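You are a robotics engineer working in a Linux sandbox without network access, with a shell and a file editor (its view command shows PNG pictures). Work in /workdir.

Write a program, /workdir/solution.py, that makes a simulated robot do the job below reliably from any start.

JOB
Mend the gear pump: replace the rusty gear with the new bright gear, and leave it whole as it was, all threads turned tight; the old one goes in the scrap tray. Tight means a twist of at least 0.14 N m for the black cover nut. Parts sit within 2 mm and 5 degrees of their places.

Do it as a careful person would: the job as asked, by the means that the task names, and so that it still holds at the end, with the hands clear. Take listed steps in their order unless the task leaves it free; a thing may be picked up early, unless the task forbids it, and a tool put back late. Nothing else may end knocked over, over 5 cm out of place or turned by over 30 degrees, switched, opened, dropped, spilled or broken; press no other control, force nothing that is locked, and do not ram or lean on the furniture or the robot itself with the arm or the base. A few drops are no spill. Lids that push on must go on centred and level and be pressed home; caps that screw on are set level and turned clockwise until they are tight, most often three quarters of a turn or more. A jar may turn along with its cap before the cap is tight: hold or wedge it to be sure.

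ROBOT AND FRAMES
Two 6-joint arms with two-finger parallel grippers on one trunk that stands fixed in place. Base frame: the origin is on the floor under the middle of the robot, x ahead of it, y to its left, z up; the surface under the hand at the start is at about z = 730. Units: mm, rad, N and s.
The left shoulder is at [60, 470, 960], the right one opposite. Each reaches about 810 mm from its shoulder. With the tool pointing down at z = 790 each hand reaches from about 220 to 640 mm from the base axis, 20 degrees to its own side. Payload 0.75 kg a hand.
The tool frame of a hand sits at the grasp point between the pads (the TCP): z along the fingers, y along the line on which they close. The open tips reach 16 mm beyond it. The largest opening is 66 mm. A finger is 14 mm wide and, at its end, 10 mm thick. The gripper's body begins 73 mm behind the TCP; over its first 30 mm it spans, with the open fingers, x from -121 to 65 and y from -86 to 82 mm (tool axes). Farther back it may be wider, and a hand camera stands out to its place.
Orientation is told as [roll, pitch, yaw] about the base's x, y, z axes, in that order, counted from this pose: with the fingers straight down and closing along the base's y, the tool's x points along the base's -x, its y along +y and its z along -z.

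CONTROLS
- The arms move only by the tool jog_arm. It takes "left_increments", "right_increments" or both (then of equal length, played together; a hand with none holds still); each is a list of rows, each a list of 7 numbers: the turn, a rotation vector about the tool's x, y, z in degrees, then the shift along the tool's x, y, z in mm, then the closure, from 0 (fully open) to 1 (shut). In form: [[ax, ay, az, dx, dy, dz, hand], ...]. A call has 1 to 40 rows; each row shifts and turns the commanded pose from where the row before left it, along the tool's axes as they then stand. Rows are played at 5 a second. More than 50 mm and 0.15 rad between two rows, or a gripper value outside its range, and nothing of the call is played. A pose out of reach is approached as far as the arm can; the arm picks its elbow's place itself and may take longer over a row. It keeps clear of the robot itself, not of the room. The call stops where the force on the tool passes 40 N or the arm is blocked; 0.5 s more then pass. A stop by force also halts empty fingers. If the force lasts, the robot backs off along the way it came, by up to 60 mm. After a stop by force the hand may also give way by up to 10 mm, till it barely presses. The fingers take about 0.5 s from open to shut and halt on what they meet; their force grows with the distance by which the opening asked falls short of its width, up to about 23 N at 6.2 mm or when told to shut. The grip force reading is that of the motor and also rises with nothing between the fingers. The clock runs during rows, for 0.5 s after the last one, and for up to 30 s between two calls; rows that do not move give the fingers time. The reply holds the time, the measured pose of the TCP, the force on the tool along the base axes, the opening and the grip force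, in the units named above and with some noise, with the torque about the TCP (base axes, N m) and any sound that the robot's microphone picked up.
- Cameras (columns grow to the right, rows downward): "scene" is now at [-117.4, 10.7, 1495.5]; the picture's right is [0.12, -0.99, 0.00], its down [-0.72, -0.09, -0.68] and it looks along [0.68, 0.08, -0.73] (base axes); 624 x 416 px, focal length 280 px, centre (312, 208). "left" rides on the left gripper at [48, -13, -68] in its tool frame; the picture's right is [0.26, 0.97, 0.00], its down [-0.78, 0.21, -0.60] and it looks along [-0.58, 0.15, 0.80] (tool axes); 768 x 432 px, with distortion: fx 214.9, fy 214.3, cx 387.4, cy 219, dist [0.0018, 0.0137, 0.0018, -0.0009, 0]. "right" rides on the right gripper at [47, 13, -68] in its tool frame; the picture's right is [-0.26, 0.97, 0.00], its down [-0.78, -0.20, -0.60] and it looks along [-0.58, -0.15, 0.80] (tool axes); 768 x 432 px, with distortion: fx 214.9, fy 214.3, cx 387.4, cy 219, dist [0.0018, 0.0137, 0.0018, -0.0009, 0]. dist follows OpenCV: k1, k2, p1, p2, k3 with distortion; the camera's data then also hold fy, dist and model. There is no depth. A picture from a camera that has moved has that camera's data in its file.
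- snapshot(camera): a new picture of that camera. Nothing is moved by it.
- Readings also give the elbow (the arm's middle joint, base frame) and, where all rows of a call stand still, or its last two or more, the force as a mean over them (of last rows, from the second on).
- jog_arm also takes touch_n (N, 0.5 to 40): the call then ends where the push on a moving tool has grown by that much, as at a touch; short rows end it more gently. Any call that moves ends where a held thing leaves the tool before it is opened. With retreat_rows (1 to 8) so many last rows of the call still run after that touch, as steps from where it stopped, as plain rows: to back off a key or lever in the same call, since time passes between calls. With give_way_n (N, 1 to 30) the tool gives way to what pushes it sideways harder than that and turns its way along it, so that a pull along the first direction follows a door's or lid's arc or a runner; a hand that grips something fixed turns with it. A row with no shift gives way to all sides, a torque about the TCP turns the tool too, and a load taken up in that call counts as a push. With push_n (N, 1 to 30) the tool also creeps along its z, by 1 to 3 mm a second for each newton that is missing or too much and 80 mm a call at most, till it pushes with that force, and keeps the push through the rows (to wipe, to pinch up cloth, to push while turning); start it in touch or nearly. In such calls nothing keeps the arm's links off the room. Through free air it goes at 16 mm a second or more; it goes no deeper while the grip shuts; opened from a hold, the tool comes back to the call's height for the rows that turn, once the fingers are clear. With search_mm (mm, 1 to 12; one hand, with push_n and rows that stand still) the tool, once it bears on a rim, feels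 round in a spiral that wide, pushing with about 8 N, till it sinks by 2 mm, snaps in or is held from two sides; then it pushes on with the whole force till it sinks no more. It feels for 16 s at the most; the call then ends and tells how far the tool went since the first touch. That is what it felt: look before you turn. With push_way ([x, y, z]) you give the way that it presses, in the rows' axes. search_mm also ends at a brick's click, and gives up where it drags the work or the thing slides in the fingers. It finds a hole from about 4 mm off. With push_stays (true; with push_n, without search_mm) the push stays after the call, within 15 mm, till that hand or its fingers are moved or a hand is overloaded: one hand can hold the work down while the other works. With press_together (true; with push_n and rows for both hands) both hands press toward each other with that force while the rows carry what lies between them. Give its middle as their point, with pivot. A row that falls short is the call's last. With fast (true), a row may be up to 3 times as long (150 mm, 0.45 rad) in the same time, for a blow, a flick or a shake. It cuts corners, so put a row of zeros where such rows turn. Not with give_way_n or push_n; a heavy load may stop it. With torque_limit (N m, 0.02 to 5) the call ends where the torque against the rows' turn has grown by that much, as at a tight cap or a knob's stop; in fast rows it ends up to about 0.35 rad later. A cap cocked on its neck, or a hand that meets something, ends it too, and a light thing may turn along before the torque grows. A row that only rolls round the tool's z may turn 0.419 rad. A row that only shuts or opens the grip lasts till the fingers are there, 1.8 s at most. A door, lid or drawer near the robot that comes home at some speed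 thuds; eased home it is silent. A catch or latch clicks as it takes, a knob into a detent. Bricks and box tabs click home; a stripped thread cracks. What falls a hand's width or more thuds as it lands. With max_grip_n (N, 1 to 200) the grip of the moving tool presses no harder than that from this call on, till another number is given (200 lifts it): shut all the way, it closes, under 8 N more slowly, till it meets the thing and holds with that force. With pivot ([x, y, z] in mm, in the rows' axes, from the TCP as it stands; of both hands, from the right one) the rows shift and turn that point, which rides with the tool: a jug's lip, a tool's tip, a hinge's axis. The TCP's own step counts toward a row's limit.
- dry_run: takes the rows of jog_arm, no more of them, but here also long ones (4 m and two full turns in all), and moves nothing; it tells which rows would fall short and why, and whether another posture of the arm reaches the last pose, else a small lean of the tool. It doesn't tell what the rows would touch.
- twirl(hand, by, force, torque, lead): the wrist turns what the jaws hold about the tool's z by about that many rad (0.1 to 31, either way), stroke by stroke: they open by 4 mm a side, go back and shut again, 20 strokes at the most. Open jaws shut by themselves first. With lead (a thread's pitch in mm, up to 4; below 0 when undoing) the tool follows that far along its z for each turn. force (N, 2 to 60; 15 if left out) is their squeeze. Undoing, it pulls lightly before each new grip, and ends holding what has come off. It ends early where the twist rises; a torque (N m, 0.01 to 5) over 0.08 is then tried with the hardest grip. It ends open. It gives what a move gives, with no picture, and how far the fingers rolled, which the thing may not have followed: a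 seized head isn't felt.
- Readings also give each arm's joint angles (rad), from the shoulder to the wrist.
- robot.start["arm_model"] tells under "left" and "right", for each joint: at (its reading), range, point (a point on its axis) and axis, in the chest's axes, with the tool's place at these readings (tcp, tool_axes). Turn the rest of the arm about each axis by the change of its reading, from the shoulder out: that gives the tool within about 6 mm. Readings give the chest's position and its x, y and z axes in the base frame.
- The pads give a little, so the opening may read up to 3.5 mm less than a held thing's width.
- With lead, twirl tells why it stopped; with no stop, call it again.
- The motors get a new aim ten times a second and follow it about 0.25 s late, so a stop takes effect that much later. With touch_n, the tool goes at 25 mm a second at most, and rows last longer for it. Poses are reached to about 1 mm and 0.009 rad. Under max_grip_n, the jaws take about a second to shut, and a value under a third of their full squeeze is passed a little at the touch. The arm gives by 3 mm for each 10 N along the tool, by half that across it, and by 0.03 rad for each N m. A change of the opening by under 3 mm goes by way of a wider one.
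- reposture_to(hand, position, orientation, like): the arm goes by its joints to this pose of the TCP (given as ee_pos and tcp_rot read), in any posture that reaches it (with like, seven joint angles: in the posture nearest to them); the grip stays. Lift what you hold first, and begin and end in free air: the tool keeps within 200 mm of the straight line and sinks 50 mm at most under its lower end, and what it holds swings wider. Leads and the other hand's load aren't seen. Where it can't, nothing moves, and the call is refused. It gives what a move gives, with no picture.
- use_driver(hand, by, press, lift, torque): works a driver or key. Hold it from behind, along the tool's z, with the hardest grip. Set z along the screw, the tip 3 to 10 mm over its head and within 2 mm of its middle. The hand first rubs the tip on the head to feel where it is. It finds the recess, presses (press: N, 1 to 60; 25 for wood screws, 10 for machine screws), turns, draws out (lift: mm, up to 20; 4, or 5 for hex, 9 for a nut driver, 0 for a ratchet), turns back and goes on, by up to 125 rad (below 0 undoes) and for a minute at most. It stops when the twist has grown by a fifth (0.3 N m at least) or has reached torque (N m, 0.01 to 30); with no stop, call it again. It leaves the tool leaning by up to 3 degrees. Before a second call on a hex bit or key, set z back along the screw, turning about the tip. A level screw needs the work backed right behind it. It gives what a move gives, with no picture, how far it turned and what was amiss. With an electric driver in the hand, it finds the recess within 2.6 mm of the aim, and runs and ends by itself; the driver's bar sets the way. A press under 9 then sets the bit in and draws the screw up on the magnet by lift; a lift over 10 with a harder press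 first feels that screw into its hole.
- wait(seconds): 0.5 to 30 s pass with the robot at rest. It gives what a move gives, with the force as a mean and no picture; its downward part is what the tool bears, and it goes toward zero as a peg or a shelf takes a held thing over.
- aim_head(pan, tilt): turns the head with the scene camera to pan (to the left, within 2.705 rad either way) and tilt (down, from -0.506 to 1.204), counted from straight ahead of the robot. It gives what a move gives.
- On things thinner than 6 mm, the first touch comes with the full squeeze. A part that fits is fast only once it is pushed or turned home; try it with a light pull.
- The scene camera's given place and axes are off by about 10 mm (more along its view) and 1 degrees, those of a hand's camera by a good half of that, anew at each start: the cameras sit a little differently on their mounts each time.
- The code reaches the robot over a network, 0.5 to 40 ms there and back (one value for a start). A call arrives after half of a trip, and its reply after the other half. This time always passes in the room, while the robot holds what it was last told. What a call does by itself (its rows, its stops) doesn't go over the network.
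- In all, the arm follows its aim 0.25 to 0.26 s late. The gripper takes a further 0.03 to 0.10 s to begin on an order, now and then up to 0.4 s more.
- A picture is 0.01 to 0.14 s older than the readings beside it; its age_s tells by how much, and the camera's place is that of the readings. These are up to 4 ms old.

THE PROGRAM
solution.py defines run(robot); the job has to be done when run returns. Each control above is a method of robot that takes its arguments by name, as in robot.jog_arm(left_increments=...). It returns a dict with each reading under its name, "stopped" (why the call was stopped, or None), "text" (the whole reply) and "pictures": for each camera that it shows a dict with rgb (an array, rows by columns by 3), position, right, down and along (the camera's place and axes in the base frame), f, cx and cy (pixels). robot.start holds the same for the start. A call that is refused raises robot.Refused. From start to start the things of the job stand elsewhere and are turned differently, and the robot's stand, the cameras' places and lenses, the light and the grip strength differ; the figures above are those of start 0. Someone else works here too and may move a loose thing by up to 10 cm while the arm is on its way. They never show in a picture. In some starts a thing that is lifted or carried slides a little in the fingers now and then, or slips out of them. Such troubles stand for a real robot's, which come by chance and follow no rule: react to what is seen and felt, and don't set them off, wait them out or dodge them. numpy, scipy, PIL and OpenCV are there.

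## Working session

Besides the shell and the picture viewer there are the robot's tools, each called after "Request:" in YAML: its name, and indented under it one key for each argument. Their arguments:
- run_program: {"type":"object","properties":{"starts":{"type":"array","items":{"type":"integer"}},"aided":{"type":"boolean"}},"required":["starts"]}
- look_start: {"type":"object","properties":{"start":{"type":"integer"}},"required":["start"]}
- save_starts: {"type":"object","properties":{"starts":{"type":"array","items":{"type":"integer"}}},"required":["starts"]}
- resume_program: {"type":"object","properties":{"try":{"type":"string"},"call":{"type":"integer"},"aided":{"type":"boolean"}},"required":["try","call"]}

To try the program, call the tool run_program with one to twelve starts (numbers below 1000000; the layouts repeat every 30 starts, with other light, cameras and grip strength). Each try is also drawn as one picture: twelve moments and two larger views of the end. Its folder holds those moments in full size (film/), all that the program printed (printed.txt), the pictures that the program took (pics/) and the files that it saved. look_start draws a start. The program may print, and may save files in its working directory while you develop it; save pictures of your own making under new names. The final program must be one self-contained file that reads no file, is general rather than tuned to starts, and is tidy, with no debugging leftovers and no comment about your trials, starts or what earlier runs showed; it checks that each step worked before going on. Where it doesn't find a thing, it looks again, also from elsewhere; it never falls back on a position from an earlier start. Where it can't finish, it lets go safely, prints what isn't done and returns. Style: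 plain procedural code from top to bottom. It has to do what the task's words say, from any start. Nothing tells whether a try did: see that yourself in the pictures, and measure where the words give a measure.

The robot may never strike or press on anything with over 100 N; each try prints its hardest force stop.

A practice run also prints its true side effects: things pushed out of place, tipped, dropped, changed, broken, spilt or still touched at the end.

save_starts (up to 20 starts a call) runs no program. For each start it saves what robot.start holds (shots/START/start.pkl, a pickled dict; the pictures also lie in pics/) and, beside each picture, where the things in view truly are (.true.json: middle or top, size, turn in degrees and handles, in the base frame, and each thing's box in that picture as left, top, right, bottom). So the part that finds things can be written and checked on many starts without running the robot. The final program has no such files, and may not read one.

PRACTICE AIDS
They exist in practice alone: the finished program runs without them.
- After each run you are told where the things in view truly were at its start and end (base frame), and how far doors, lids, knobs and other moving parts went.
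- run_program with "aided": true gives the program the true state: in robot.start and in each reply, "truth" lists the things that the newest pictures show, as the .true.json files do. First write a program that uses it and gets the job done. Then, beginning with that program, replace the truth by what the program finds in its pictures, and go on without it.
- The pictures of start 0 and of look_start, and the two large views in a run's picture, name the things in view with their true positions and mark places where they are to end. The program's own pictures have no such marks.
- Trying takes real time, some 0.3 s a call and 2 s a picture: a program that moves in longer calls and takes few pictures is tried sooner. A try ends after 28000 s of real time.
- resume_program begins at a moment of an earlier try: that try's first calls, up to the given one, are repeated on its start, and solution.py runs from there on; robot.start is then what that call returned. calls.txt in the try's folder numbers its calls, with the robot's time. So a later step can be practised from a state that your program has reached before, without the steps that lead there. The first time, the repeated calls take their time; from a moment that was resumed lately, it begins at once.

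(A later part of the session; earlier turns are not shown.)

```bash
cd /workdir && wc -l src/*.py dev/*.py && cat src/a_base.py
```

```text
   350 src/a_base.py
   515 src/b_see.py
   196 src/c_task.py
   208 src/d_handle.py
   292 src/e_job.py
     8 dev/build.py
    19 dev/e1.py
    45 dev/e10.py
    29 dev/e11.py
    15 dev/e12.py
    26 dev/e13.py
    15 dev/e14.py
    25 dev/e15.py
    20 dev/e2.py
    13 dev/e3.py
    15 dev/e4.py
    14 dev/e5.py
    15 dev/e6.py
     7 dev/e7.py
    13 dev/e8.py
    18 dev/e9.py
    12 dev/ed.py
    25 dev/fing.py
    77 dev/fing2.py
     1 dev/full.py
    47 dev/hook.py
    46 dev/kin.py
    42 dev/lib0.py
    20 dev/mont.py
    12 dev/plan30.py
    64 dev/pump1.py
    32 dev/pump2.py
    42 dev/rl.py
    86 dev/vis.py
  2364 total
"""Swap the rusty gear of the gear pump for the bright one."""
import cv2
import numpy as np
from numpy.linalg import inv, norm
from scipy.ndimage import gaussian_filter1d
from scipy.spatial.transform import Rotation as Rot

JOINTS = [0, 1, 3, 4, 5, 6]
OPENING = 66.0
SHAKE = np.array([0.4, 2.5, 2.0, 0.2, 0.3, 0.2])    # what it costs to turn each joint back
DOWN = np.diag([-1.0, 1.0, -1.0])

LINK = {}
WORLD = {}
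HAND = {'left': {}, 'right': {}}


class Trouble(Exception):
    pass


# ---------------------------------------------------------------- geometry

def frame(place=(0, 0, 0), axes=np.eye(3)):
    m = np.eye(4)
    m[:3, :3], m[:3, 3] = axes, place
    return m


def turn(vector):
    return cv2.Rodrigues(np.asarray(vector, float))[0]


def flat(x, y, z=0.0, yaw=0.0):
    return frame((x, y, z), turn((0, 0, yaw)))


def nudge(six):
    return frame(six[:3], turn(six[3:]))


def six_of(m):
    return np.r_[m[:3, 3], Rot.from_matrix(m[:3, :3]).as_rotvec()]


def put(m, points):
    return np.asarray(points, float) @ m[:3, :3].T + m[:3, 3]


def yaw_of(m):
    return np.arctan2(-m[0, 1], m[1, 1])


def wrap(angle, period=2 * np.pi):
    return (angle + period / 2) % period - period / 2


def gap(goal, now):
    """Shift and turn, in base axes, that take one pose to another."""
    return np.r_[goal[:3, 3] - now[:3, 3], Rot.from_matrix(goal[:3, :3] @ now[:3, :3].T).as_rotvec()]


def shifted(m, by):
    return frame(by) @ m


def robust_fit(misses, guess, spread, rounds=5):
    """Parameters near zero, within about their spread, that make the misses small; far ones count less."""
    x = np.array(guess, float)
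    for _ in range(rounds):
        miss = misses(x)
        slopes = np.array([misses(x + d) - miss for d in np.diag(spread * 1e-4)]).T * 1e4
        weight = 1 / (1 + miss ** 2 / 4)
        x -= spread * np.linalg.solve(slopes.T @ (slopes * weight[:, None]) + np.eye(len(x)),
                                      slopes.T @ (weight * miss) + x / spread)
    return x


def raised(m, by):
    return shifted(m, (0, 0, by))


def at_height(m, z):
    return raised(m, z - m[2, 3])


def hand_pose(place, yaw):
    return frame(place, turn((0, 0, yaw)) @ DOWN)


# ---------------------------------------------------------------- arms

def call(name, **args):
    reply = getattr(LINK['robot'], name)(**args)
    note(reply)
    return reply


def note(reply):
    for h, hand in HAND.items():
        if h + '_joint angles' in reply:
            hand['q'] = np.array(reply[h + '_joint angles'])[JOINTS]
            hand['width'] = reply[h + '_grip_width']
            hand['squeeze'] = reply[h + '_grasp_force']
            hand['force'] = np.array(reply[h + '_ft_force'])
            hand['torque'] = np.array(reply[h + '_wrist_torque'])


def set_up(robot):
    LINK['robot'] = robot
    WORLD.clear()
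    start = robot.start
    chest = frame(start['chest position'], np.array(start['chest axes']).T)
    note(start)
    for h, hand in HAND.items():
        model = start['arm_model'][h]
        axes = np.array(model['axis'])[JOINTS] @ chest[:3, :3].T
        hand.update(at=np.array(model['at'])[JOINTS], range=np.array(model['range'])[JOINTS],
                    points=put(chest, np.array(model['point'])[JOINTS]), axes=axes / norm(axes, axis=1)[:, None],
                    rest=chest @ frame(model['tcp'], Rot.from_matrix(np.array(model['tool_axes']).T).as_matrix()),
                    offsets=np.zeros(6), fix=np.eye(4), way=np.zeros(6), stuck=0, closure=0.0, views=[], load=None)
        hand['aim'] = hand['q'].copy()


def forward(h, q, slopes=False):
    hand, m, axes, points = HAND[h], np.eye(4), [], []
    for axis, point, angle in zip(hand['axes'], hand['points'], q - hand['at']):
        axes.append(m[:3, :3] @ axis)
        points.append(put(m, point))
        r = turn(axis * angle)
        m = m @ frame(point - r @ point, r)
    m = m @ hand['rest']
    if slopes:
        return m, np.vstack([np.cross(axes, m[:3, 3] - np.array(points)).T, np.array(axes).T])
    return m


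def tool(h):
    """Where the hand truly is."""
    hand = HAND[h]
    return hand['fix'] @ forward(h, hand['q'] + hand['offsets'])


def joints_for(h, pose, near):
    """Joint readings at which the hand is truly at this pose, or None. The wrist's roll may be past its stop."""
    hand = HAND[h]
    goal, q = inv(hand['fix']) @ pose, near + hand['offsets']
    for _ in range(40):
        now, slopes = forward(h, q, True)
        step = np.linalg.lstsq(slopes, gap(goal, now), rcond=None)[0]
        q = q + step * min(1.0, 0.25 / (abs(step).max() + 1e-12))
        if abs(step).max() < 1e-5:
            q = q - hand['offsets']
            inside = (q > hand['range'][:, 0] + 0.03) & (q < hand['range'][:, 1] - 0.03)
            return q if inside[:5].all() else None
    return None


def outward(h, place):
    way = np.r_[place[:2] - HAND[h]['points'][0, :2], 0]
    return way / norm(way)


def reaches(h, pose, spare=8.0):
    return joints_for(h, shifted(pose, outward(h, pose[:3, 3]) * spare), HAND[h]['at']) is not None


def leaned(h, pose, angle, pivot=0.0):
    """The pose with the fingers tipped away from the shoulder, about a point so far ahead of them."""
    point = put(pose, (0, 0, pivot))
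    spin = turn(np.cross(outward(h, point), (0, 0, 1)) * angle)
    return frame(point - spin @ point, spin) @ pose


def within_reach(h, pose, pivot=0.0, most=0.75):
    """The pose, leaned no more than the arm needs to get there, or None."""
    for angle in np.arange(0, most, 0.025):
        if reaches(h, leaned(h, pose, angle, pivot)):
            return leaned(h, pose, angle, pivot)
    return None


def dead_band(h, q):
    """Middle and half width of the range by which a motor's aim can differ from its joint at rest."""
    out = norm(forward(h, q)[:2, 3] - HAND[h]['points'][0, :2])
    return np.array([0, -3.2e-5 * out, 0.002, 0, -0.003, 0]), np.array([0.003, 0.004 + 3.5e-5 * out, 0.008, 0.0015, 0.003, 0.003])


def rows_through(h, aims):
    hand = HAND[h]
    rows, marks, before = [], [], hand['aim']
    for aim in aims:
        whole = six_of(inv(forward(h, before)) @ forward(h, aim))
        parts = int(max(norm(whole[:3]) / 44, norm(whole[3:]) / 0.135, abs(aim - before).max() / 0.5)) + 1
        for mark in np.linspace(before, aim, parts + 1)[1:]:
            step = six_of(inv(forward(h, marks[-1] if marks else before)) @ forward(h, mark))
            rows.append([float(v) for v in (*np.degrees(step[3:]), *step[:3], hand['closure'])])
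            marks.append(mark)
        before = aim
    return rows, marks


def send(h, rows, aim, **options):
    hand = HAND[h]
    stopped = call('jog_arm', **{h + '_increments': rows}, **options)['stopped']
    if stopped:
        hand['aim'], hand['way'] = hand['q'].copy(), np.zeros(6)
    else:
        hand['aim'] = aim
    return stopped


def play(h, aims, width=None, rest=1, **options):
    """Send the motors through these joint aims. Gives the reason if the move was stopped."""
    hand = HAND[h]
    if width is not None:
        hand['closure'] = float(np.clip(1 - width / OPENING, 0, 1))
    rows, marks = rows_through(h, list(aims) + [aims[-1] if len(aims) else hand['aim']] * rest)
    for k in range(0, len(rows), 40):
        stopped = send(h, rows[k:k + 40], marks[k:k + 40][-1], **options)
        if stopped:
            return stopped
    return None


def recall_aim(h, sliding, trust):
    """A joint that slides freely sits at the edge of its dead band, which tells where its aim really is."""
    hand = HAND[h]
    middle, half = dead_band(h, hand['q'])
    hand['aim'] = hand['aim'] + trust * sliding * (hand['q'] + middle + hand['way'] * half - hand['aim'])


def plan(h, poses, step):
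    now, path = tool(h), [HAND[h]['q']]
    for pose in poses:
        whole = gap(pose, now)
        parts = int(max(norm(whole[:3]) / step, norm(whole[3:]) / min(0.12, step * 0.006))) + 1
        for k in range(1, parts + 1):
            part = whole * k / parts
            path.append(joints_for(h, frame(now[:3, 3] + part[:3], turn(part[3:]) @ now[:3, :3]), path[-1]))
            if path[-1] is None:
                raise Trouble('the %s hand cannot reach %s' % (h, pose[:3, 3].round()))
        unwind = np.clip(wrap(path[-1][5]), -3.0, 3.0) - path[-1][5] if abs(path[-1][5]) > 3.15 else 0.0
        for k in range(parts):
            path[k - parts] = path[k - parts] + np.r_[np.zeros(5), unwind * (k + 1) / parts]
            path[k - parts][5] = np.clip(path[k - parts][5], -3.0, 3.0)
        now = pose
    return path[1:]


def glide(h, *poses, step=30.0, free=True, **options):
    """Move in straight lines through true poses, leading each joint by its dead band."""
    hand = HAND[h]
    q, aim, way, run, aims = hand['q'], hand['aim'], hand['way'], np.zeros(6), []
    for goal in plan(h, poses, step):
        middle, half = dead_band(h, goal)
        moves = abs(goal - q) > 0.0012
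        sign = np.where(moves, np.sign(goal - q), way)
        run = np.where(sign == way, run, 0) + abs(goal - q) * moves
        way, q = sign, np.where(moves, goal, q)
        aim = np.where(moves, goal + middle + way * half, aim)
        aims.append(aim)
    hand['way'], hand['stuck'] = way, 0
    stopped = play(h, aims, rest=2, **options)
    if free and not stopped:
        recall_aim(h, run > 0.03, 0.7)
    return stopped


def trim(h, error, allowed):
    """One small step against an error. Turning a joint back shakes the whole hand, so it is done only where it pays."""
    hand = HAND[h]
    slopes = forward(h, hand['q'] + hand['offsets'], True)[1] / allowed[:, None]
    best = None
    for used in (np.arange(1, 64)[:, None] >> np.arange(6)) % 2 == 1:
        step = np.zeros(6)
        step[used] = np.linalg.lstsq(slopes[:, used], error / allowed, rcond=None)[0]
        cost = norm(slopes @ step - error / allowed) ** 2 + (used * (0.05 + SHAKE * (step * hand['way'] <= 0))).sum()
        if best is None or cost < best[0]:
            best = cost, used, step
    _, used, step = best
    way = np.where(used, np.sign(step), hand['way'])
    extra = np.where(way == hand['way'], 0.2 * hand['stuck'], 0.75 * abs(way - hand['way'])) * way * dead_band(h, hand['q'])[1]
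    before, hand['way'] = hand['q'], way
    stopped = play(h, [hand['aim'] + used * (0.85 * step + extra)])
    hand['stuck'] = used & (hand['q'] == before) & (abs(step) > 0.001)
    if not stopped:
        recall_aim(h, (hand['q'] - before) * way > 0.003, 0.3)
    return stopped


def settle(h, pose, across=0.5, along=3.0, tilt=0.015, tries=10):
    allowed = np.array([across, across, along, tilt, tilt, tilt])
    for _ in range(tries):
        error = gap(pose, tool(h))
        if abs(error / allowed).max() < 1:
            return True
        if trim(h, error, allowed):
            return False
    return abs(gap(pose, tool(h)) / allowed).max() < 1


def sink(h, pose, step=3.0, press=5.0, across=0.5, tilt=0.008):
    """Go down to a pose step by step, keeping over it. Tells whether something was met on the way."""
    hand, allowed = HAND[h], np.array([across, across, 1.0, tilt, tilt, tilt])
    free, stalls = hand['force'][2], 0
    for _ in range(int((tool(h)[2, 3] - pose[2, 3]) / step) + 14):
        before, error = tool(h)[2, 3], gap(pose, tool(h))
        if error[2] > -0.8:
            return False
        error[2] = max(error[2], -step)
        if trim(h, error, allowed):
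            return True
        stalls = stalls + 1 if before - tool(h)[2, 3] < 0.3 * -error[2] else 0
        if hand['force'][2] > free + press and before - tool(h)[2, 3] < 0.8 * -error[2] or stalls > 5:
            return True
        if hand['force'][2] < free + 3 and not stalls:
            free = (free + hand['force'][2]) / 2
    return True


def slacken(h, pose=None, width=None, push=0.0):
    """Leave the joints slack where they are, or draw them gently towards a pose; push is in mm, downward."""
    hand = HAND[h]
    middle, half = dead_band(h, hand['q'])
    goal = None if pose is None else joints_for(h, pose, hand['q'])
    goal = hand['q'] if goal is None else np.r_[goal[:5], hand['q'][5]]
    draw = np.clip((goal - hand['q']) * (0.5, 3, 0.7, 0.3, 0.3, 0), -0.7 * half, 0.7 * half)
    draw[1] -= push / forward(h, hand['q'], True)[1][2, 1]
    hand['way'], hand['stuck'] = np.zeros(6), 0
    play(h, [hand['aim']] * 2 * (width is not None) + [goal + middle + draw], width=width, rest=0)


def jaws(h, width, rest=3, **options):
    play(h, [], width=width, rest=rest, **options)
    return HAND[h]['width']


def wrist_sense(h):
    return -np.sign(HAND[h]['axes'][5] @ HAND[h]['rest'][:3, 2])


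def roll(h, angle, pace=0.4, **options):
    """Turn the wrist alone, counter-clockwise as seen from above."""
    hand, count = HAND[h], int(abs(angle) / pace) + 1
    rows = [[0, 0, float(-np.degrees(angle) / count), 0, 0, 0, hand['closure']]] * count
    hand['way'] = np.r_[hand['way'][:5], np.sign(angle) * wrist_sense(h)]
    return send(h, rows, hand['aim'] + np.eye(6)[5] * angle * wrist_sense(h), **options)
```

```bash
cd /workdir && cat src/b_see.py
```

```text
# ---------------------------------------------------------------- pictures

def snap(camera):
    picture = call('snapshot', camera=camera)['pictures'][camera]
    return dict(picture, image=np.asarray(picture['rgb'], np.float32))


def project(picture, points):
    depth = np.maximum(points[..., 2], 1e-3)
    x, y = points[..., 0] / depth, points[..., 1] / depth
    k1, k2, p1, p2, k3 = picture.get('dist', np.zeros(5))
    r2 = np.minimum(x * x + y * y, 9)
    s = 1 + r2 * (k1 + r2 * (k2 + r2 * k3))
    return np.stack([picture['f'] * (x * s + 2 * p1 * x * y + p2 * (r2 + 2 * x * x)) + picture['cx'],
                     picture.get('fy', picture['f']) * (y * s + p1 * (r2 + 2 * y * y) + 2 * p2 * x * y) + picture['cy']], -1)


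def sample(image, pixels):
    spots = pixels.reshape(-1, 2).astype(np.float32)
    count = len(spots)
    spots = np.vstack([spots, np.zeros((1000 - count % 1000, 2), np.float32)]).reshape(-1, 1000, 2)
    values = cv2.remap(image, spots[..., 0], spots[..., 1], cv2.INTER_LINEAR, borderMode=cv2.BORDER_REPLICATE)
    return values.reshape((-1,) + image.shape[2:])[:count].reshape(pixels.shape[:-1] + image.shape[2:])


def clear_of(mask, pixels, border=5):
    ok = ((pixels > border) & (pixels < np.array(mask.shape[::-1]) - border - 1)).all(-1)
    index = pixels.round().astype(int) * ok[..., None]
    return ok & (mask[index[..., 1], index[..., 0]] == 0)


def blot(mask, picture, points):
    """Mark the outline of a convex thing, given in the camera's axes."""
    points = points[points[:, 2] > 0.25 * np.hypot(points[:, 0], points[:, 1])]
    if len(points) > 2:
        cv2.fillConvexPoly(mask, cv2.convexHull(project(picture, points).round().astype(np.int32)), 1)


def plan_view(picture, view, centre, half, scale):
    """The picture laid on the level plane through a point: rows run along x, columns along y."""
    ticks = np.arange(-half, half + scale / 2, scale)
    grid = np.stack(np.meshgrid(ticks, ticks, [0.0], indexing='ij'), -1)[:, :, 0] + centre
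    points = put(view, grid)
    pixels = project(picture, points)
    seen = (points[..., 2] > 0.3 * norm(points[..., :2], axis=-1)) & clear_of(picture['hidden'], pixels, 2)
    return sample(picture['image'], pixels), seen, grid


def soft(x):
    return 1 / (1 + np.exp(-np.clip(x, -30, 30)))


def yellowness(c):
    return (np.minimum(c[..., 0], 1.3 * c[..., 1]) - c[..., 2]) / (c[..., 0] + 12)


def gold(c):
    return soft((yellowness(c) - 0.5) / 0.04)


def yellow(c):
    return soft(((c[..., 1] - c[..., 2]) / (c[..., 0] + 12) - 0.46) / 0.03)


def blue(c):
    return soft(((c[..., 2] - c[..., 0]) / (c[..., 2] + 12) - 0.35) / 0.05)


def red(c):
    return soft((c[..., 0] / (c[..., 1:].max(-1) + 8) - 2.1) / 0.1)


def teal(c):
    return soft((c[..., 2] / (c[..., 0] + 4) - 1.25) / 0.05) * (c[..., 2] < 1.55 * c[..., 1])


def brighter(a, b, ratio, spread):
    return soft((a.sum(-1) / (b.sum(-1) + 10) - ratio) / spread)


EDGES = {
    'any': lambda inner, outer: 1.0,
    'gold': lambda inner, outer: gold(inner) * (1 - gold(outer)),
    'blue': lambda inner, outer: blue(inner) * (1 - blue(outer)),
    'dark': lambda inner, outer: brighter(outer, inner, 1.35, 0.08),
    'label': lambda inner, outer: 2 * soft((np.minimum(yellowness(inner), yellowness(outer)) - 0.35) / 0.04),
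    'plate': lambda inner, outer: (soft((outer[..., 0] / (inner[..., 0] + 3) - 1.25) / 0.08)
                                   * (1 - gold(outer)) * (1 - blue(inner)) * (1 - blue(outer))),
}


def rounded_box(half_x, half_y, radius, step=3.5):
    """Points round a rectangle with round corners, and their outward normals."""
    points, normals = [], []
    for k, (corner, side) in enumerate(zip(((1, 1), (-1, 1), (-1, -1), (1, -1)), ((0, 1), (-1, 0), (0, -1), (1, 0)))):
        angles = (k + (np.arange(6 if radius else 0) + 0.5) / 6) * np.pi / 2
        normals.append(np.c_[np.cos(angles), np.sin(angles)])
        points.append(np.multiply(corner, (half_x - radius, half_y - radius)) + radius * normals[-1])
        length = (half_y if k % 2 else half_x) - max(radius, 1.5)
        along = np.linspace(-length, length, int(2 * length / step) + 2)
        points.append(np.multiply(side, (half_x, half_y)) + np.outer(along, (-side[1], side[0])))
        normals.append(np.tile(side, (len(along), 1)))
    return np.vstack(points), np.vstack(normals)


def circle(radius, centre=(0, 0), count=16):
    angles = np.arange(count) * 2 * np.pi / count
    normals = np.c_[np.cos(angles), np.sin(angles)]
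    return np.asarray(centre)[:2] + radius * normals, normals


def prism(shape, low, high):
    points = shape[0]
    return np.vstack([np.c_[points, np.full(len(points), z)] for z in (low, high)])


def silhouette(shape, low, high, eye):
    """Outline of an upright prism seen from above: points, tangents and outward directions."""
    points, normals = shape
    near = ((eye[:2] - points) * normals).sum(1) > 0
    return (np.c_[points, np.where(near, low, high)], np.c_[-normals[:, 1], normals[:, 0], np.zeros(len(points))],
            np.c_[normals, np.where(near, -1, 1) * (high > low)])


def face(shape, z):
    return silhouette(shape, z, z, np.zeros(3))


def moved(shape, by):
    return shape[0] + by, shape[1]


def joined(*shapes):
    return tuple(np.vstack(part) for part in zip(*shapes))


def repeated(points, normals, count):
    """A shape made of one piece, turned round its middle so many times."""
    turns = [turn((0, 0, k * 2 * np.pi / count))[:2, :2].T for k in range(count)]
    normals = np.array(normals) / norm(normals, axis=1)[:, None]
    return joined(*[(np.array(points) @ r, normals @ r) for r in turns])


def edge_pixels(picture, view, points, tangents, outward):
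    pixels = project(picture, put(view, points))
    along = project(picture, put(view, points + 0.05 * tangents)) - pixels
    normals = np.c_[along[:, 1], -along[:, 0]] / (norm(along, axis=1)[:, None] + 1e-12)
    out = project(picture, put(view, points + 0.05 * outward)) - pixels
    return pixels, normals * np.where((normals * out).sum(1) < 0, -1, 1)[:, None]


def match(picture, view, centre, half, scale, shape, yaws):
    """How well a flat shape's outline fits the picture's edges at each place of a level plane, and at which turn."""
    size = int(norm(shape[0], axis=1).max() / scale) + 2
    colours, seen, grid = plan_view(picture, view, centre, half + size * scale, scale)
    rows, columns = np.gradient(cv2.GaussianBlur(np.log(colours + 20), (0, 0), 1.1), axis=(0, 1))
    field = ((rows + 1j * columns) ** 2).sum(2)
    field = (field * seen / (abs(field) + 0.002)).astype(np.complex64)
    scores = []
    for yaw in yaws:
        spin = np.exp(1j * yaw)
        spots = shape[0] @ (1, 1j) * spin / scale
        kernel = np.zeros((2 * size + 1, 2 * size + 1), np.complex64)
        np.add.at(kernel, (spots.real.round().astype(int) + size, spots.imag.round().astype(int) + size),
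                  (shape[1] @ (1, 1j) * spin) ** 2 / len(spots))
        scores.append(sum(cv2.filter2D(part(field).copy(), -1, part(kernel).copy()) for part in (np.real, np.imag)))
    scores, inside = np.array(scores), (slice(size, -size), slice(size, -size))
    return scores.max(0)[inside], np.array(yaws)[scores.argmax(0)][inside], grid[inside]


def peaks(score, size, least, most):
    found = (score == cv2.dilate(score, np.ones((size, size), np.uint8))) & (score > least)
    return np.argwhere(found)[np.argsort(-score[found])[:most]]


def patches(mask, grid):
    """Middle, direction, length, breadth and area of each patch of a plan view's mask."""
    for contour in cv2.findContours(mask.astype(np.uint8), cv2.RETR_EXTERNAL, cv2.CHAIN_APPROX_NONE)[0]:
        points = grid[contour[:, 0, 1], contour[:, 0, 0], :2].astype(np.float32)
        middle, size, angle = cv2.minAreaRect(points)
        yaw = wrap(np.radians(angle) + (size[0] > size[1]) * np.pi / 2, np.pi)
        yield middle, yaw, max(size), min(size), cv2.contourArea(cv2.convexHull(points))


def opened(mask, size):
    return cv2.morphologyEx(mask.astype(np.uint8), cv2.MORPH_OPEN, np.ones((size, size), np.uint8))


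def find_patch(picture, view, centre, half, colour, length, breadth, slack):
    """Middle and direction of the patch of that colour and size, or None. Its long side lies along y."""
    colours, seen, grid = plan_view(picture, view, centre, half, 2.0)
    found = [(abs(long - length) + abs(short - breadth), *middle, yaw)
             for middle, yaw, long, short, area in patches(opened((colour(colours) > 0.5) & seen, 3), grid)
             if area > 0.45 * length * breadth]
    if not found or min(found)[0] > slack:
        return None
    _, x, y, yaw = min(found)
    return flat(x, y, centre[2], yaw)


def find_edges(image, pixels, normals, reach, kind):
    steps = np.arange(-reach - 3, reach + 3.01, 0.5)
    across = np.c_[-normals[:, 1], normals[:, 0]]
    lines = pixels[:, None] + steps[None, :, None] * normals[:, None]
    profile = sum(sample(image, lines + k * across[:, None]) for k in (-1, 0, 1)) / 3
    slope = 2 * norm(gaussian_filter1d(profile, 1.4, order=1, axis=1), axis=2)
    middle = slope[:, 6:-6]
    score = ((middle >= slope[:, 5:-7]) & (middle > slope[:, 7:-5])) * np.minimum(middle, 12)
    score = score * EDGES[kind](profile[:, 1:-11], profile[:, 11:-1]) * np.exp(-0.5 * (steps[6:-6] / reach) ** 2)
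    best, each = score.argmax(1), np.arange(len(pixels))
    a, b, c = (slope[each, best + k] for k in (5, 6, 7))
    offset = steps[best + 6] + 0.5 * np.clip(0.5 * (a - c) / np.minimum(a - 2 * b + c, -1e-6), -1, 1)
    return pixels + offset[:, None] * normals, score[each, best] > 1.5


def fit_edges(picture, view, model, spread, reaches):
    """Refine a thing's pose in the camera. Gives the pose, its information matrix and the share of edges met."""
    first, tiny = view, np.array([0.01, 0.01, 0.01, 1e-4, 1e-4, 1e-4])
    for reach in reaches:
        found = []
        for kind, lines, mask in model(view):
            pixels, normals = edge_pixels(picture, view, *lines)
            edges, ok = find_edges(picture['image'], pixels, normals, reach, kind)
            seen = clear_of(mask, pixels) & (put(view, lines[0])[:, 2] > 15)
            found.append((lines[0][seen], edges[seen], normals[seen], (ok & clear_of(picture['hidden'], edges))[seen]))
        points, edges, normals, ok = (np.concatenate(part) for part in zip(*found))
        scale = max(0.4, reach / 5)
        for _ in range(4):
            miss = [((project(picture, put(view @ nudge(d), points)) - edges) * normals).sum(1)
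                    for d in (np.zeros(6), *np.diag(tiny))]
            slopes = (np.array(miss[1:]) - miss[0]).T / tiny
            weight = ok / (scale ** 2 + miss[0] ** 2)
            info = slopes.T @ (slopes * weight[:, None])
            pull = slopes.T @ (weight * miss[0]) + six_of(inv(first) @ view) / spread ** 2
            view = view @ nudge(-np.linalg.solve(info + np.diag(1 / spread ** 2), pull))
    met = ok & (abs(miss[0]) < 0.8)
    picture['met'] = (points, edges, met)
    return view, info, met.sum() / max(len(met), 20)


# ---------------------------------------------------------------- the hands' cameras

def finger_lines(width):
    """The three edges of each finger that the hand's camera sees, in the tool's axes."""
    for side in (-1, 1):
        inner = side * (width / 2 - 0.06)
        yield (8.5, inner + side * 2.08, 15.8), (0.201, side * 0.433, -1), np.arange(2, 34, 1.5), (1, side, 1)
        yield (8.5, inner, 15.8), (-1, 0, 0), np.linspace(2, 7.8, 8), (0, -0.3 * side, 1)
        yield (-1.3, inner, 15.8), (-0.363, side * 0.101, -1), np.arange(3, 44, 2.0), (-1, -side, 0)


def finger_edges(width):
    parts = [(start + np.outer(steps, way), np.tile(way, (len(steps), 1)), np.tile(out, (len(steps), 1)))
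             for start, way, steps, out in finger_lines(width)]
    return [np.vstack(part) for part in zip(*parts)]


def hide_fingers(h, picture):
    mask = np.zeros(picture['image'].shape[:2], np.uint8)
    lines, steps = list(finger_lines(HAND[h]['width'])), np.arange(0, 75, 3.0)
    for side, outer, inner in ((-1, lines[0], lines[2]), (1, lines[3], lines[5])):
        points = np.vstack([start + np.outer(steps, way) for start, way, _, _ in (outer, inner)])
        points = put(inv(HAND[h]['mount']), points)
        pixels = project(picture, points[points[:, 2] > 0.3 * norm(points[:, :2], axis=1)])
        pixels = np.vstack([pixels, pixels[0] + (300 * side, 400), pixels[0] + (500 * side, 60)])
        cv2.fillConvexPoly(mask, cv2.convexHull(pixels.round().astype(np.int32)), 1)
    picture['hidden'] = cv2.dilate(mask, np.ones((7, 7), np.uint8))


def hand_picture(h):
    picture = snap(h)
    hide_fingers(h, picture)
    return picture


def locate_camera(h, shots):
    """Find where the camera sits on the hand from pictures of the fingers at known openings."""
    side = 1 if h == 'left' else -1
    axes = Rot.from_matrix([[0.256 * side, -0.776, -0.577], [0.967, 0.205 * side, 0.153 * side], [0, -0.597, 0.803]])
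    usual = frame((46.4, -12.5 * side, -67.6), axes.as_matrix())
    best = np.zeros(3)
    for step, count in ((2.4, 8), (0.8, 3)):
        ticks = np.arange(-count, count + 1) * step
        trials, score = best + np.stack(np.meshgrid(ticks, ticks, ticks), -1).reshape(-1, 3), 0
        for picture, width in shots:
            grey = cv2.GaussianBlur(np.log(picture['image'].mean(2) + 10), (0, 0), 1.5)
            lines = [part[::2] for part in finger_edges(width)]
            normals = edge_pixels(picture, inv(usual), *lines)[1] * (2 + step)
            pixels = project(picture, (lines[0][None] - (usual[:3, 3] + trials)[:, None]) @ usual[:3, :3])
            score = score + np.clip(sample(grey, pixels + normals) - sample(grey, pixels - normals), -0.3, 0.7).mean(1)
        best = trials[score.argmax()]
    guess = np.r_[best, 0, 0, 0]

    def mount(x):
        return frame(usual[:3, 3] + x[:3], turn(x[3:]) @ usual[:3, :3])

    for reach in (5, 3, 2):
        found = []
        for picture, width in shots:
            lines = finger_edges(width)
            pixels, normals = edge_pixels(picture, inv(mount(guess)), *lines)
            found.append((picture, lines[0], normals, *find_edges(picture['image'], pixels, normals, reach, 'dark')))

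        def misses(x):
            return np.concatenate([((project(picture, put(inv(mount(x)), points)) - edges) * normals).sum(1)[ok]
                                   for picture, points, normals, edges, ok in found]) / 0.25

        guess = robust_fit(misses, guess, np.array([8, 8, 8, 0.005, 0.005, 0.005]))
    HAND[h]['mount'] = HAND[h]['finger mount'] = mount(guess)
    return (abs(misses(guess)) < 3).sum() / sum(len(part[1]) for part in found)


# ---------------------------------------------------------------- the pump and its parts
# The pump's frame lies in the top face of its body, under the middle of the cover, with y towards the single stud.
# A part's frame lies in the middle of its foot.

TABLE = -47.3
HOUSING_TOP = 28.1
COVER_TOP = 43.7
SHAFT_TOP = 35.5
STUD_TOP = 54.0
STUDS = np.array([(0.0, 45.5), (-17.5, -43.5), (17.5, -43.5)])
SHAFTS = np.array([(0.0, -16.5), (0.0, 15.5)])
TOOTH = np.pi / 5

OUTLINE = rounded_box(28.85, 55.5, 13)
PLATE = moved(rounded_box(49.8, 84.9, 0, 4.5), (-0.15, -0.4))
LABEL = moved(rounded_box(10.05, 25.15, 0), (0.1, 1.45))
HOLES = joined(*[circle(4.5, stud, 12) for stud in STUDS])
POCKET = joined(*[[part[side * circle(1, count=32)[1][:, 1] > -0.7] for part in circle(19.75, shaft, 32)]
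                  for side, shaft in zip((-1, 1), SHAFTS)])
HEXAGON = repeated([(y, 6.5) for y in (-2.6, -1.3, 0, 1.3, 2.6)], [(0, 1)] * 5, 6)
TEETH = repeated([(side * x, y) for side in (-1, 1) for x, y in ((2.12, 13.5), (2.0, 15), (1.72, 16.5), (1.15, 18))] + [(0, 19.0)],
                 [(side, y) for side in (-1, 1) for y in (0.05, 0.17, 0.3, 0.42)] + [(0, 1)], 10)

KINDS = {
    'nut': dict(height=11.0, half=(7.5, 7.5), turns=6, width=12.5, opening=24, grip=(0, 0, 18.0)),
    'gear': dict(height=28.0, half=(19, 19), turns=10, width=37.0, opening=54, grip=(0, 0, 22.0)),
    'housing': dict(height=28.1, half=(29, 55.5), turns=1, width=57.5, opening=66, grip=(0, -3, 22.0)),
    'cover': dict(height=15.6, half=(29, 55.5), turns=1, width=57.5, opening=66, grip=(0, -3, 18.0)),
}


def kind_of(name):
    return name.split()[-1]


def part_model(kind, picture):
    height, mask = KINDS[kind]['height'], picture['hidden']

    def model(view):
        eye = inv(view)[:3, 3]
        if kind == 'nut':
            return [('dark', silhouette(HEXAGON, 0, height, eye), mask)]
        if kind == 'gear':
            return [('any', face(TEETH, height), mask)]
        if kind == 'housing':
            inner = joined(HOLES, POCKET)
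            return [('blue', silhouette(OUTLINE, 0, height, eye), mask), ('blue', face((inner[0], -inner[1]), height), mask)]
        return [('gold', silhouette(OUTLINE, 0, height, eye), mask), ('label', face(LABEL, height), mask),
                ('dark', face(HOLES, height), mask)]
    return model


def gear_guesses(picture, view, centre, half):
    scale = 0.5 if half < 30 else 0.75
    score, yaws, grid = match(picture, view, centre + (0, 0, 28), half, scale, TEETH, np.arange(12) * TOOTH / 12)
    return [flat(*grid[i, j, :2], centre[2], yaws[i, j]) for i, j in peaks(score, 41, 0.25, 4)]


def nut_guesses(picture, view, centre, half):
    colours, seen, grid = plan_view(picture, view, centre + (0, 0, 5.5), half + 20, 0.75)
    grey = colours.max(2)
    dark = (grey < 0.5 * np.percentile(grey[seen], 70)) & seen if seen.any() else seen
    return [flat(*middle, centre[2], yaw) for middle, _, long, short, area in patches(opened(dark, 3), grid)
            if 11 < short and long < 30 and area > 100 for yaw in np.radians([0, 15, 30, 45])]


def slab_guesses(kind, picture, view, centre, half):
    top, shape = centre + (0, 0, KINDS[kind]['height']), joined(OUTLINE, LABEL if kind == 'cover' else POCKET)
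    score, yaws, grid = match(picture, view, top, half, 1.5, shape, np.arange(48) * np.pi / 48)
    colours, seen, _ = plan_view(picture, view, top, half, 1.5)
    score = score * np.minimum(cv2.blur((gold if kind == 'cover' else blue)(colours) * seen, (41, 41)), 0.25)
    return [flat(*grid[i, j, :2], centre[2], yaws[i, j] + flip) for i, j in peaks(score, 21, 0.03, 2) for flip in (0, np.pi)]


def is_rusty(picture, view):
    hub = np.median(sample(picture['image'], project(picture, put(view, face(circle(9.5), 28)[0]))), axis=0)
    return hub[0] > 1.25 * hub[1]


def see_part(name, picture, view, centre, half):
    """Poses at which such a part stands upright on the level plane through a point, the best match first."""
    kind, found = kind_of(name), []
    if kind == 'gear':
        guesses = gear_guesses(picture, view, centre, half)
    elif kind == 'nut':
        guesses = nut_guesses(picture, view, centre, half)
    else:
        guesses = slab_guesses(kind, picture, view, centre, half)
    reaches = {'gear': (2, 2), 'nut': (4, 2, 2)}.get(kind, (10, 6, 4, 2, 2))
    for guess in guesses:
        spread = np.array([4, 4, 0.5 if kind == 'nut' else 1.5, 0.004, 0.004, 0.3 if kind == 'nut' else 0.08])
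        seen, _, share = fit_edges(picture, view @ guess, part_model(kind, picture), spread, reaches)
        if share > 0.6 and (kind != 'gear' or is_rusty(picture, seen) == (name == 'old gear')):
            pose = inv(view) @ seen
            found.append((share, flat(*pose[:3, 3], yaw_of(pose))))
    return sorted(found, key=lambda item: -item[0])


def see_load(h, picture):
    """Where the held part now is in the hand, or None. It may have slid towards the finger tips."""
    hand, best = HAND[h], None
    kind = kind_of(hand['load'])
    spread = np.array([0.8, 0.8, 1.2, 0.03, 0.03, 0.03] if kind == 'nut' else [2.5, 2.5, 2.5, 0.05, 0.05, 0.06])
    for slide in (0, 2, 4, -2, 6, 8, -4, 10, 12, 14, 16, 18, 20, 22, -7, -10, -13, -16):
        guess = inv(hand['mount']) @ shifted(hand['held'], (0, 0, slide))
        seen, _, share = fit_edges(picture, guess, part_model(kind, picture), spread, (4, 3, 2, 2))
        if share > (0.77 if slide and kind == 'nut' else 0.55) and (best is None or share > best[0] + 0.08):
            best = share, hand['mount'] @ seen
        if share > 0.85:
            break
    #D say('load', hand['load'], best and best[0], best and six_of(best[1] @ inv(hand['held']))[3:] * 57.3, best and best[1][:3, 3])


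def load_mask(h, picture):
    hand, mask = HAND[h], np.zeros_like(picture['hidden'])
    if hand['load']:
        kind = KINDS[kind_of(hand['load'])]
        shape = rounded_box(kind['half'][0] + 2, kind['half'][1] + 2, min(kind['half'][0], 15))
        blot(mask, picture, put(inv(hand['mount']) @ hand['held'], prism(shape, -6, kind['height'] + 1)))
    return mask


def pump_model(picture):
    on = WORLD['on pump']

    def model(view):
        eye, parts = inv(view)[:3, 3], []
        posts = picture['hidden'].copy()
        for stud in STUDS:
            blot(posts, picture, put(view, prism(circle(8.5 if 'cover' in on else 5, stud), HOUSING_TOP * ('housing' in on) + 15.6 * ('cover' in on), STUD_TOP + 2)))
        block = posts.copy()
        blot(block, picture, put(view, prism(rounded_box(30.5, 57, 13), TABLE + 8, COVER_TOP if 'housing' in on else 0)))
        parts.append(('plate', silhouette(PLATE, TABLE, TABLE + 8, eye), block))
        if 'housing' in on:
            lines = silhouette(OUTLINE, 0, HOUSING_TOP, eye)
            parts.append(('blue', [part[(lines[0][:, 2] == 0) | ('cover' not in on)] for part in lines], posts))
        if 'cover' in on:
            parts.append(('gold', silhouette(OUTLINE, HOUSING_TOP, COVER_TOP, eye), posts))
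            parts.append(('label', face(LABEL, COVER_TOP), posts))
        return parts
    return model


def camera(h):
    return tool(h) @ HAND[h]['mount']


def calibrate(h):
    """Fit the arm's joint offsets, the camera's seat and the pump's place to all views of the pump so far."""
    hand, first = HAND[h], WORLD['pump']
    views = hand['views'][:8] + hand['views'][8:][-16:]
    own = h == 'left'

    def pump(x):
        return flat(*(WORLD['pump guess'] + x[12:16])) if own else first

    def misses(x):
        mount = nudge(x[6:12]) @ hand['finger mount']
        parts = [whiten @ six_of(inv(pump(x)) @ forward(h, q + x[:6]) @ mount @ view) for q, view, whiten in views]
        return np.concatenate(parts)

    spread = np.r_[[0.05] * 6, 0.5, 0.3, 0.7, 0.004, 0.004, 0.004, 30, 30, 1.5, 0.1]
    guess = np.r_[hand['offsets'], six_of(hand['mount'] @ inv(hand['finger mount'])),
                  six_of(first)[[0, 1, 2, 5]] - WORLD['pump guess']]
    x = robust_fit(misses, guess, spread, 12 if len(views) < 4 else 3)
    hand['offsets'], hand['mount'] = x[:6], nudge(x[6:12]) @ hand['finger mount']
    hand['fix'], WORLD['pump'] = np.eye(4), pump(x)


def look_at_pump(h, rough=False, learn=False):
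    """Take a picture and correct the hand's pose by where the pump is seen."""
    hand, picture = HAND[h], hand_picture(h)
    picture['hidden'] |= load_mask(h, picture)
    view = inv(camera(h)) @ WORLD['pump']
    if rough:
        cover = find_patch(picture, view, np.array([0, 0, COVER_TOP]), 130, gold, 113, 63, 50)
        if cover is None:
            return None
        view = fit_edges(picture, view @ cover @ flat(0, 0, -COVER_TOP), lambda v: pump_model(picture)(v)[1:3],
                         np.array([10, 10, 10, 0.06, 0.06, 0.06]), (15, 10, 6, 4, 3))[0]
    if learn:
        view, info, share = fit_edges(picture, view, pump_model(picture), np.array([3, 3, 3, 0.02, 0.02, 0.02]), (7, 4, 2, 2))
    else:
        view, info, share = fit_edges(picture, view, pump_model(picture), np.array([0.6, 0.6, 0.6, 0.003, 0.003, 0.003]), (3, 2, 2))
    picture['share'] = share
    if share < 0.4:
        return None
    lever = inv(WORLD['pump']) @ tool(h)
    swing = np.eye(6)
    swing[:3, 3:] = np.cross(lever[:3, 3] + (0, 0, 60), np.eye(3)).T
    wobble = swing @ np.diag(np.array([0.3, 0.3, 0.5, 0.002, 0.002, 0.002]) ** 2) @ swing.T
    blur = 4 * inv(info + np.diag(1 / np.array([30, 30, 30, 0.3, 0.3, 0.3]) ** 2))
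    if learn:
        hand['views'].append((hand['q'], view, inv(np.linalg.cholesky(blur + wobble))))
        calibrate(h)
    hand['fix'] = np.eye(4)
    seen = six_of(inv(WORLD['pump']) @ camera(h) @ view)
    hand['fix'] = WORLD['pump'] @ inv(nudge(2 * wobble @ np.linalg.solve(2 * wobble + blur, seen))) @ inv(WORLD['pump'])
    picture['view'], picture['seen'] = inv(camera(h)) @ WORLD['pump'], seen
    return picture
```

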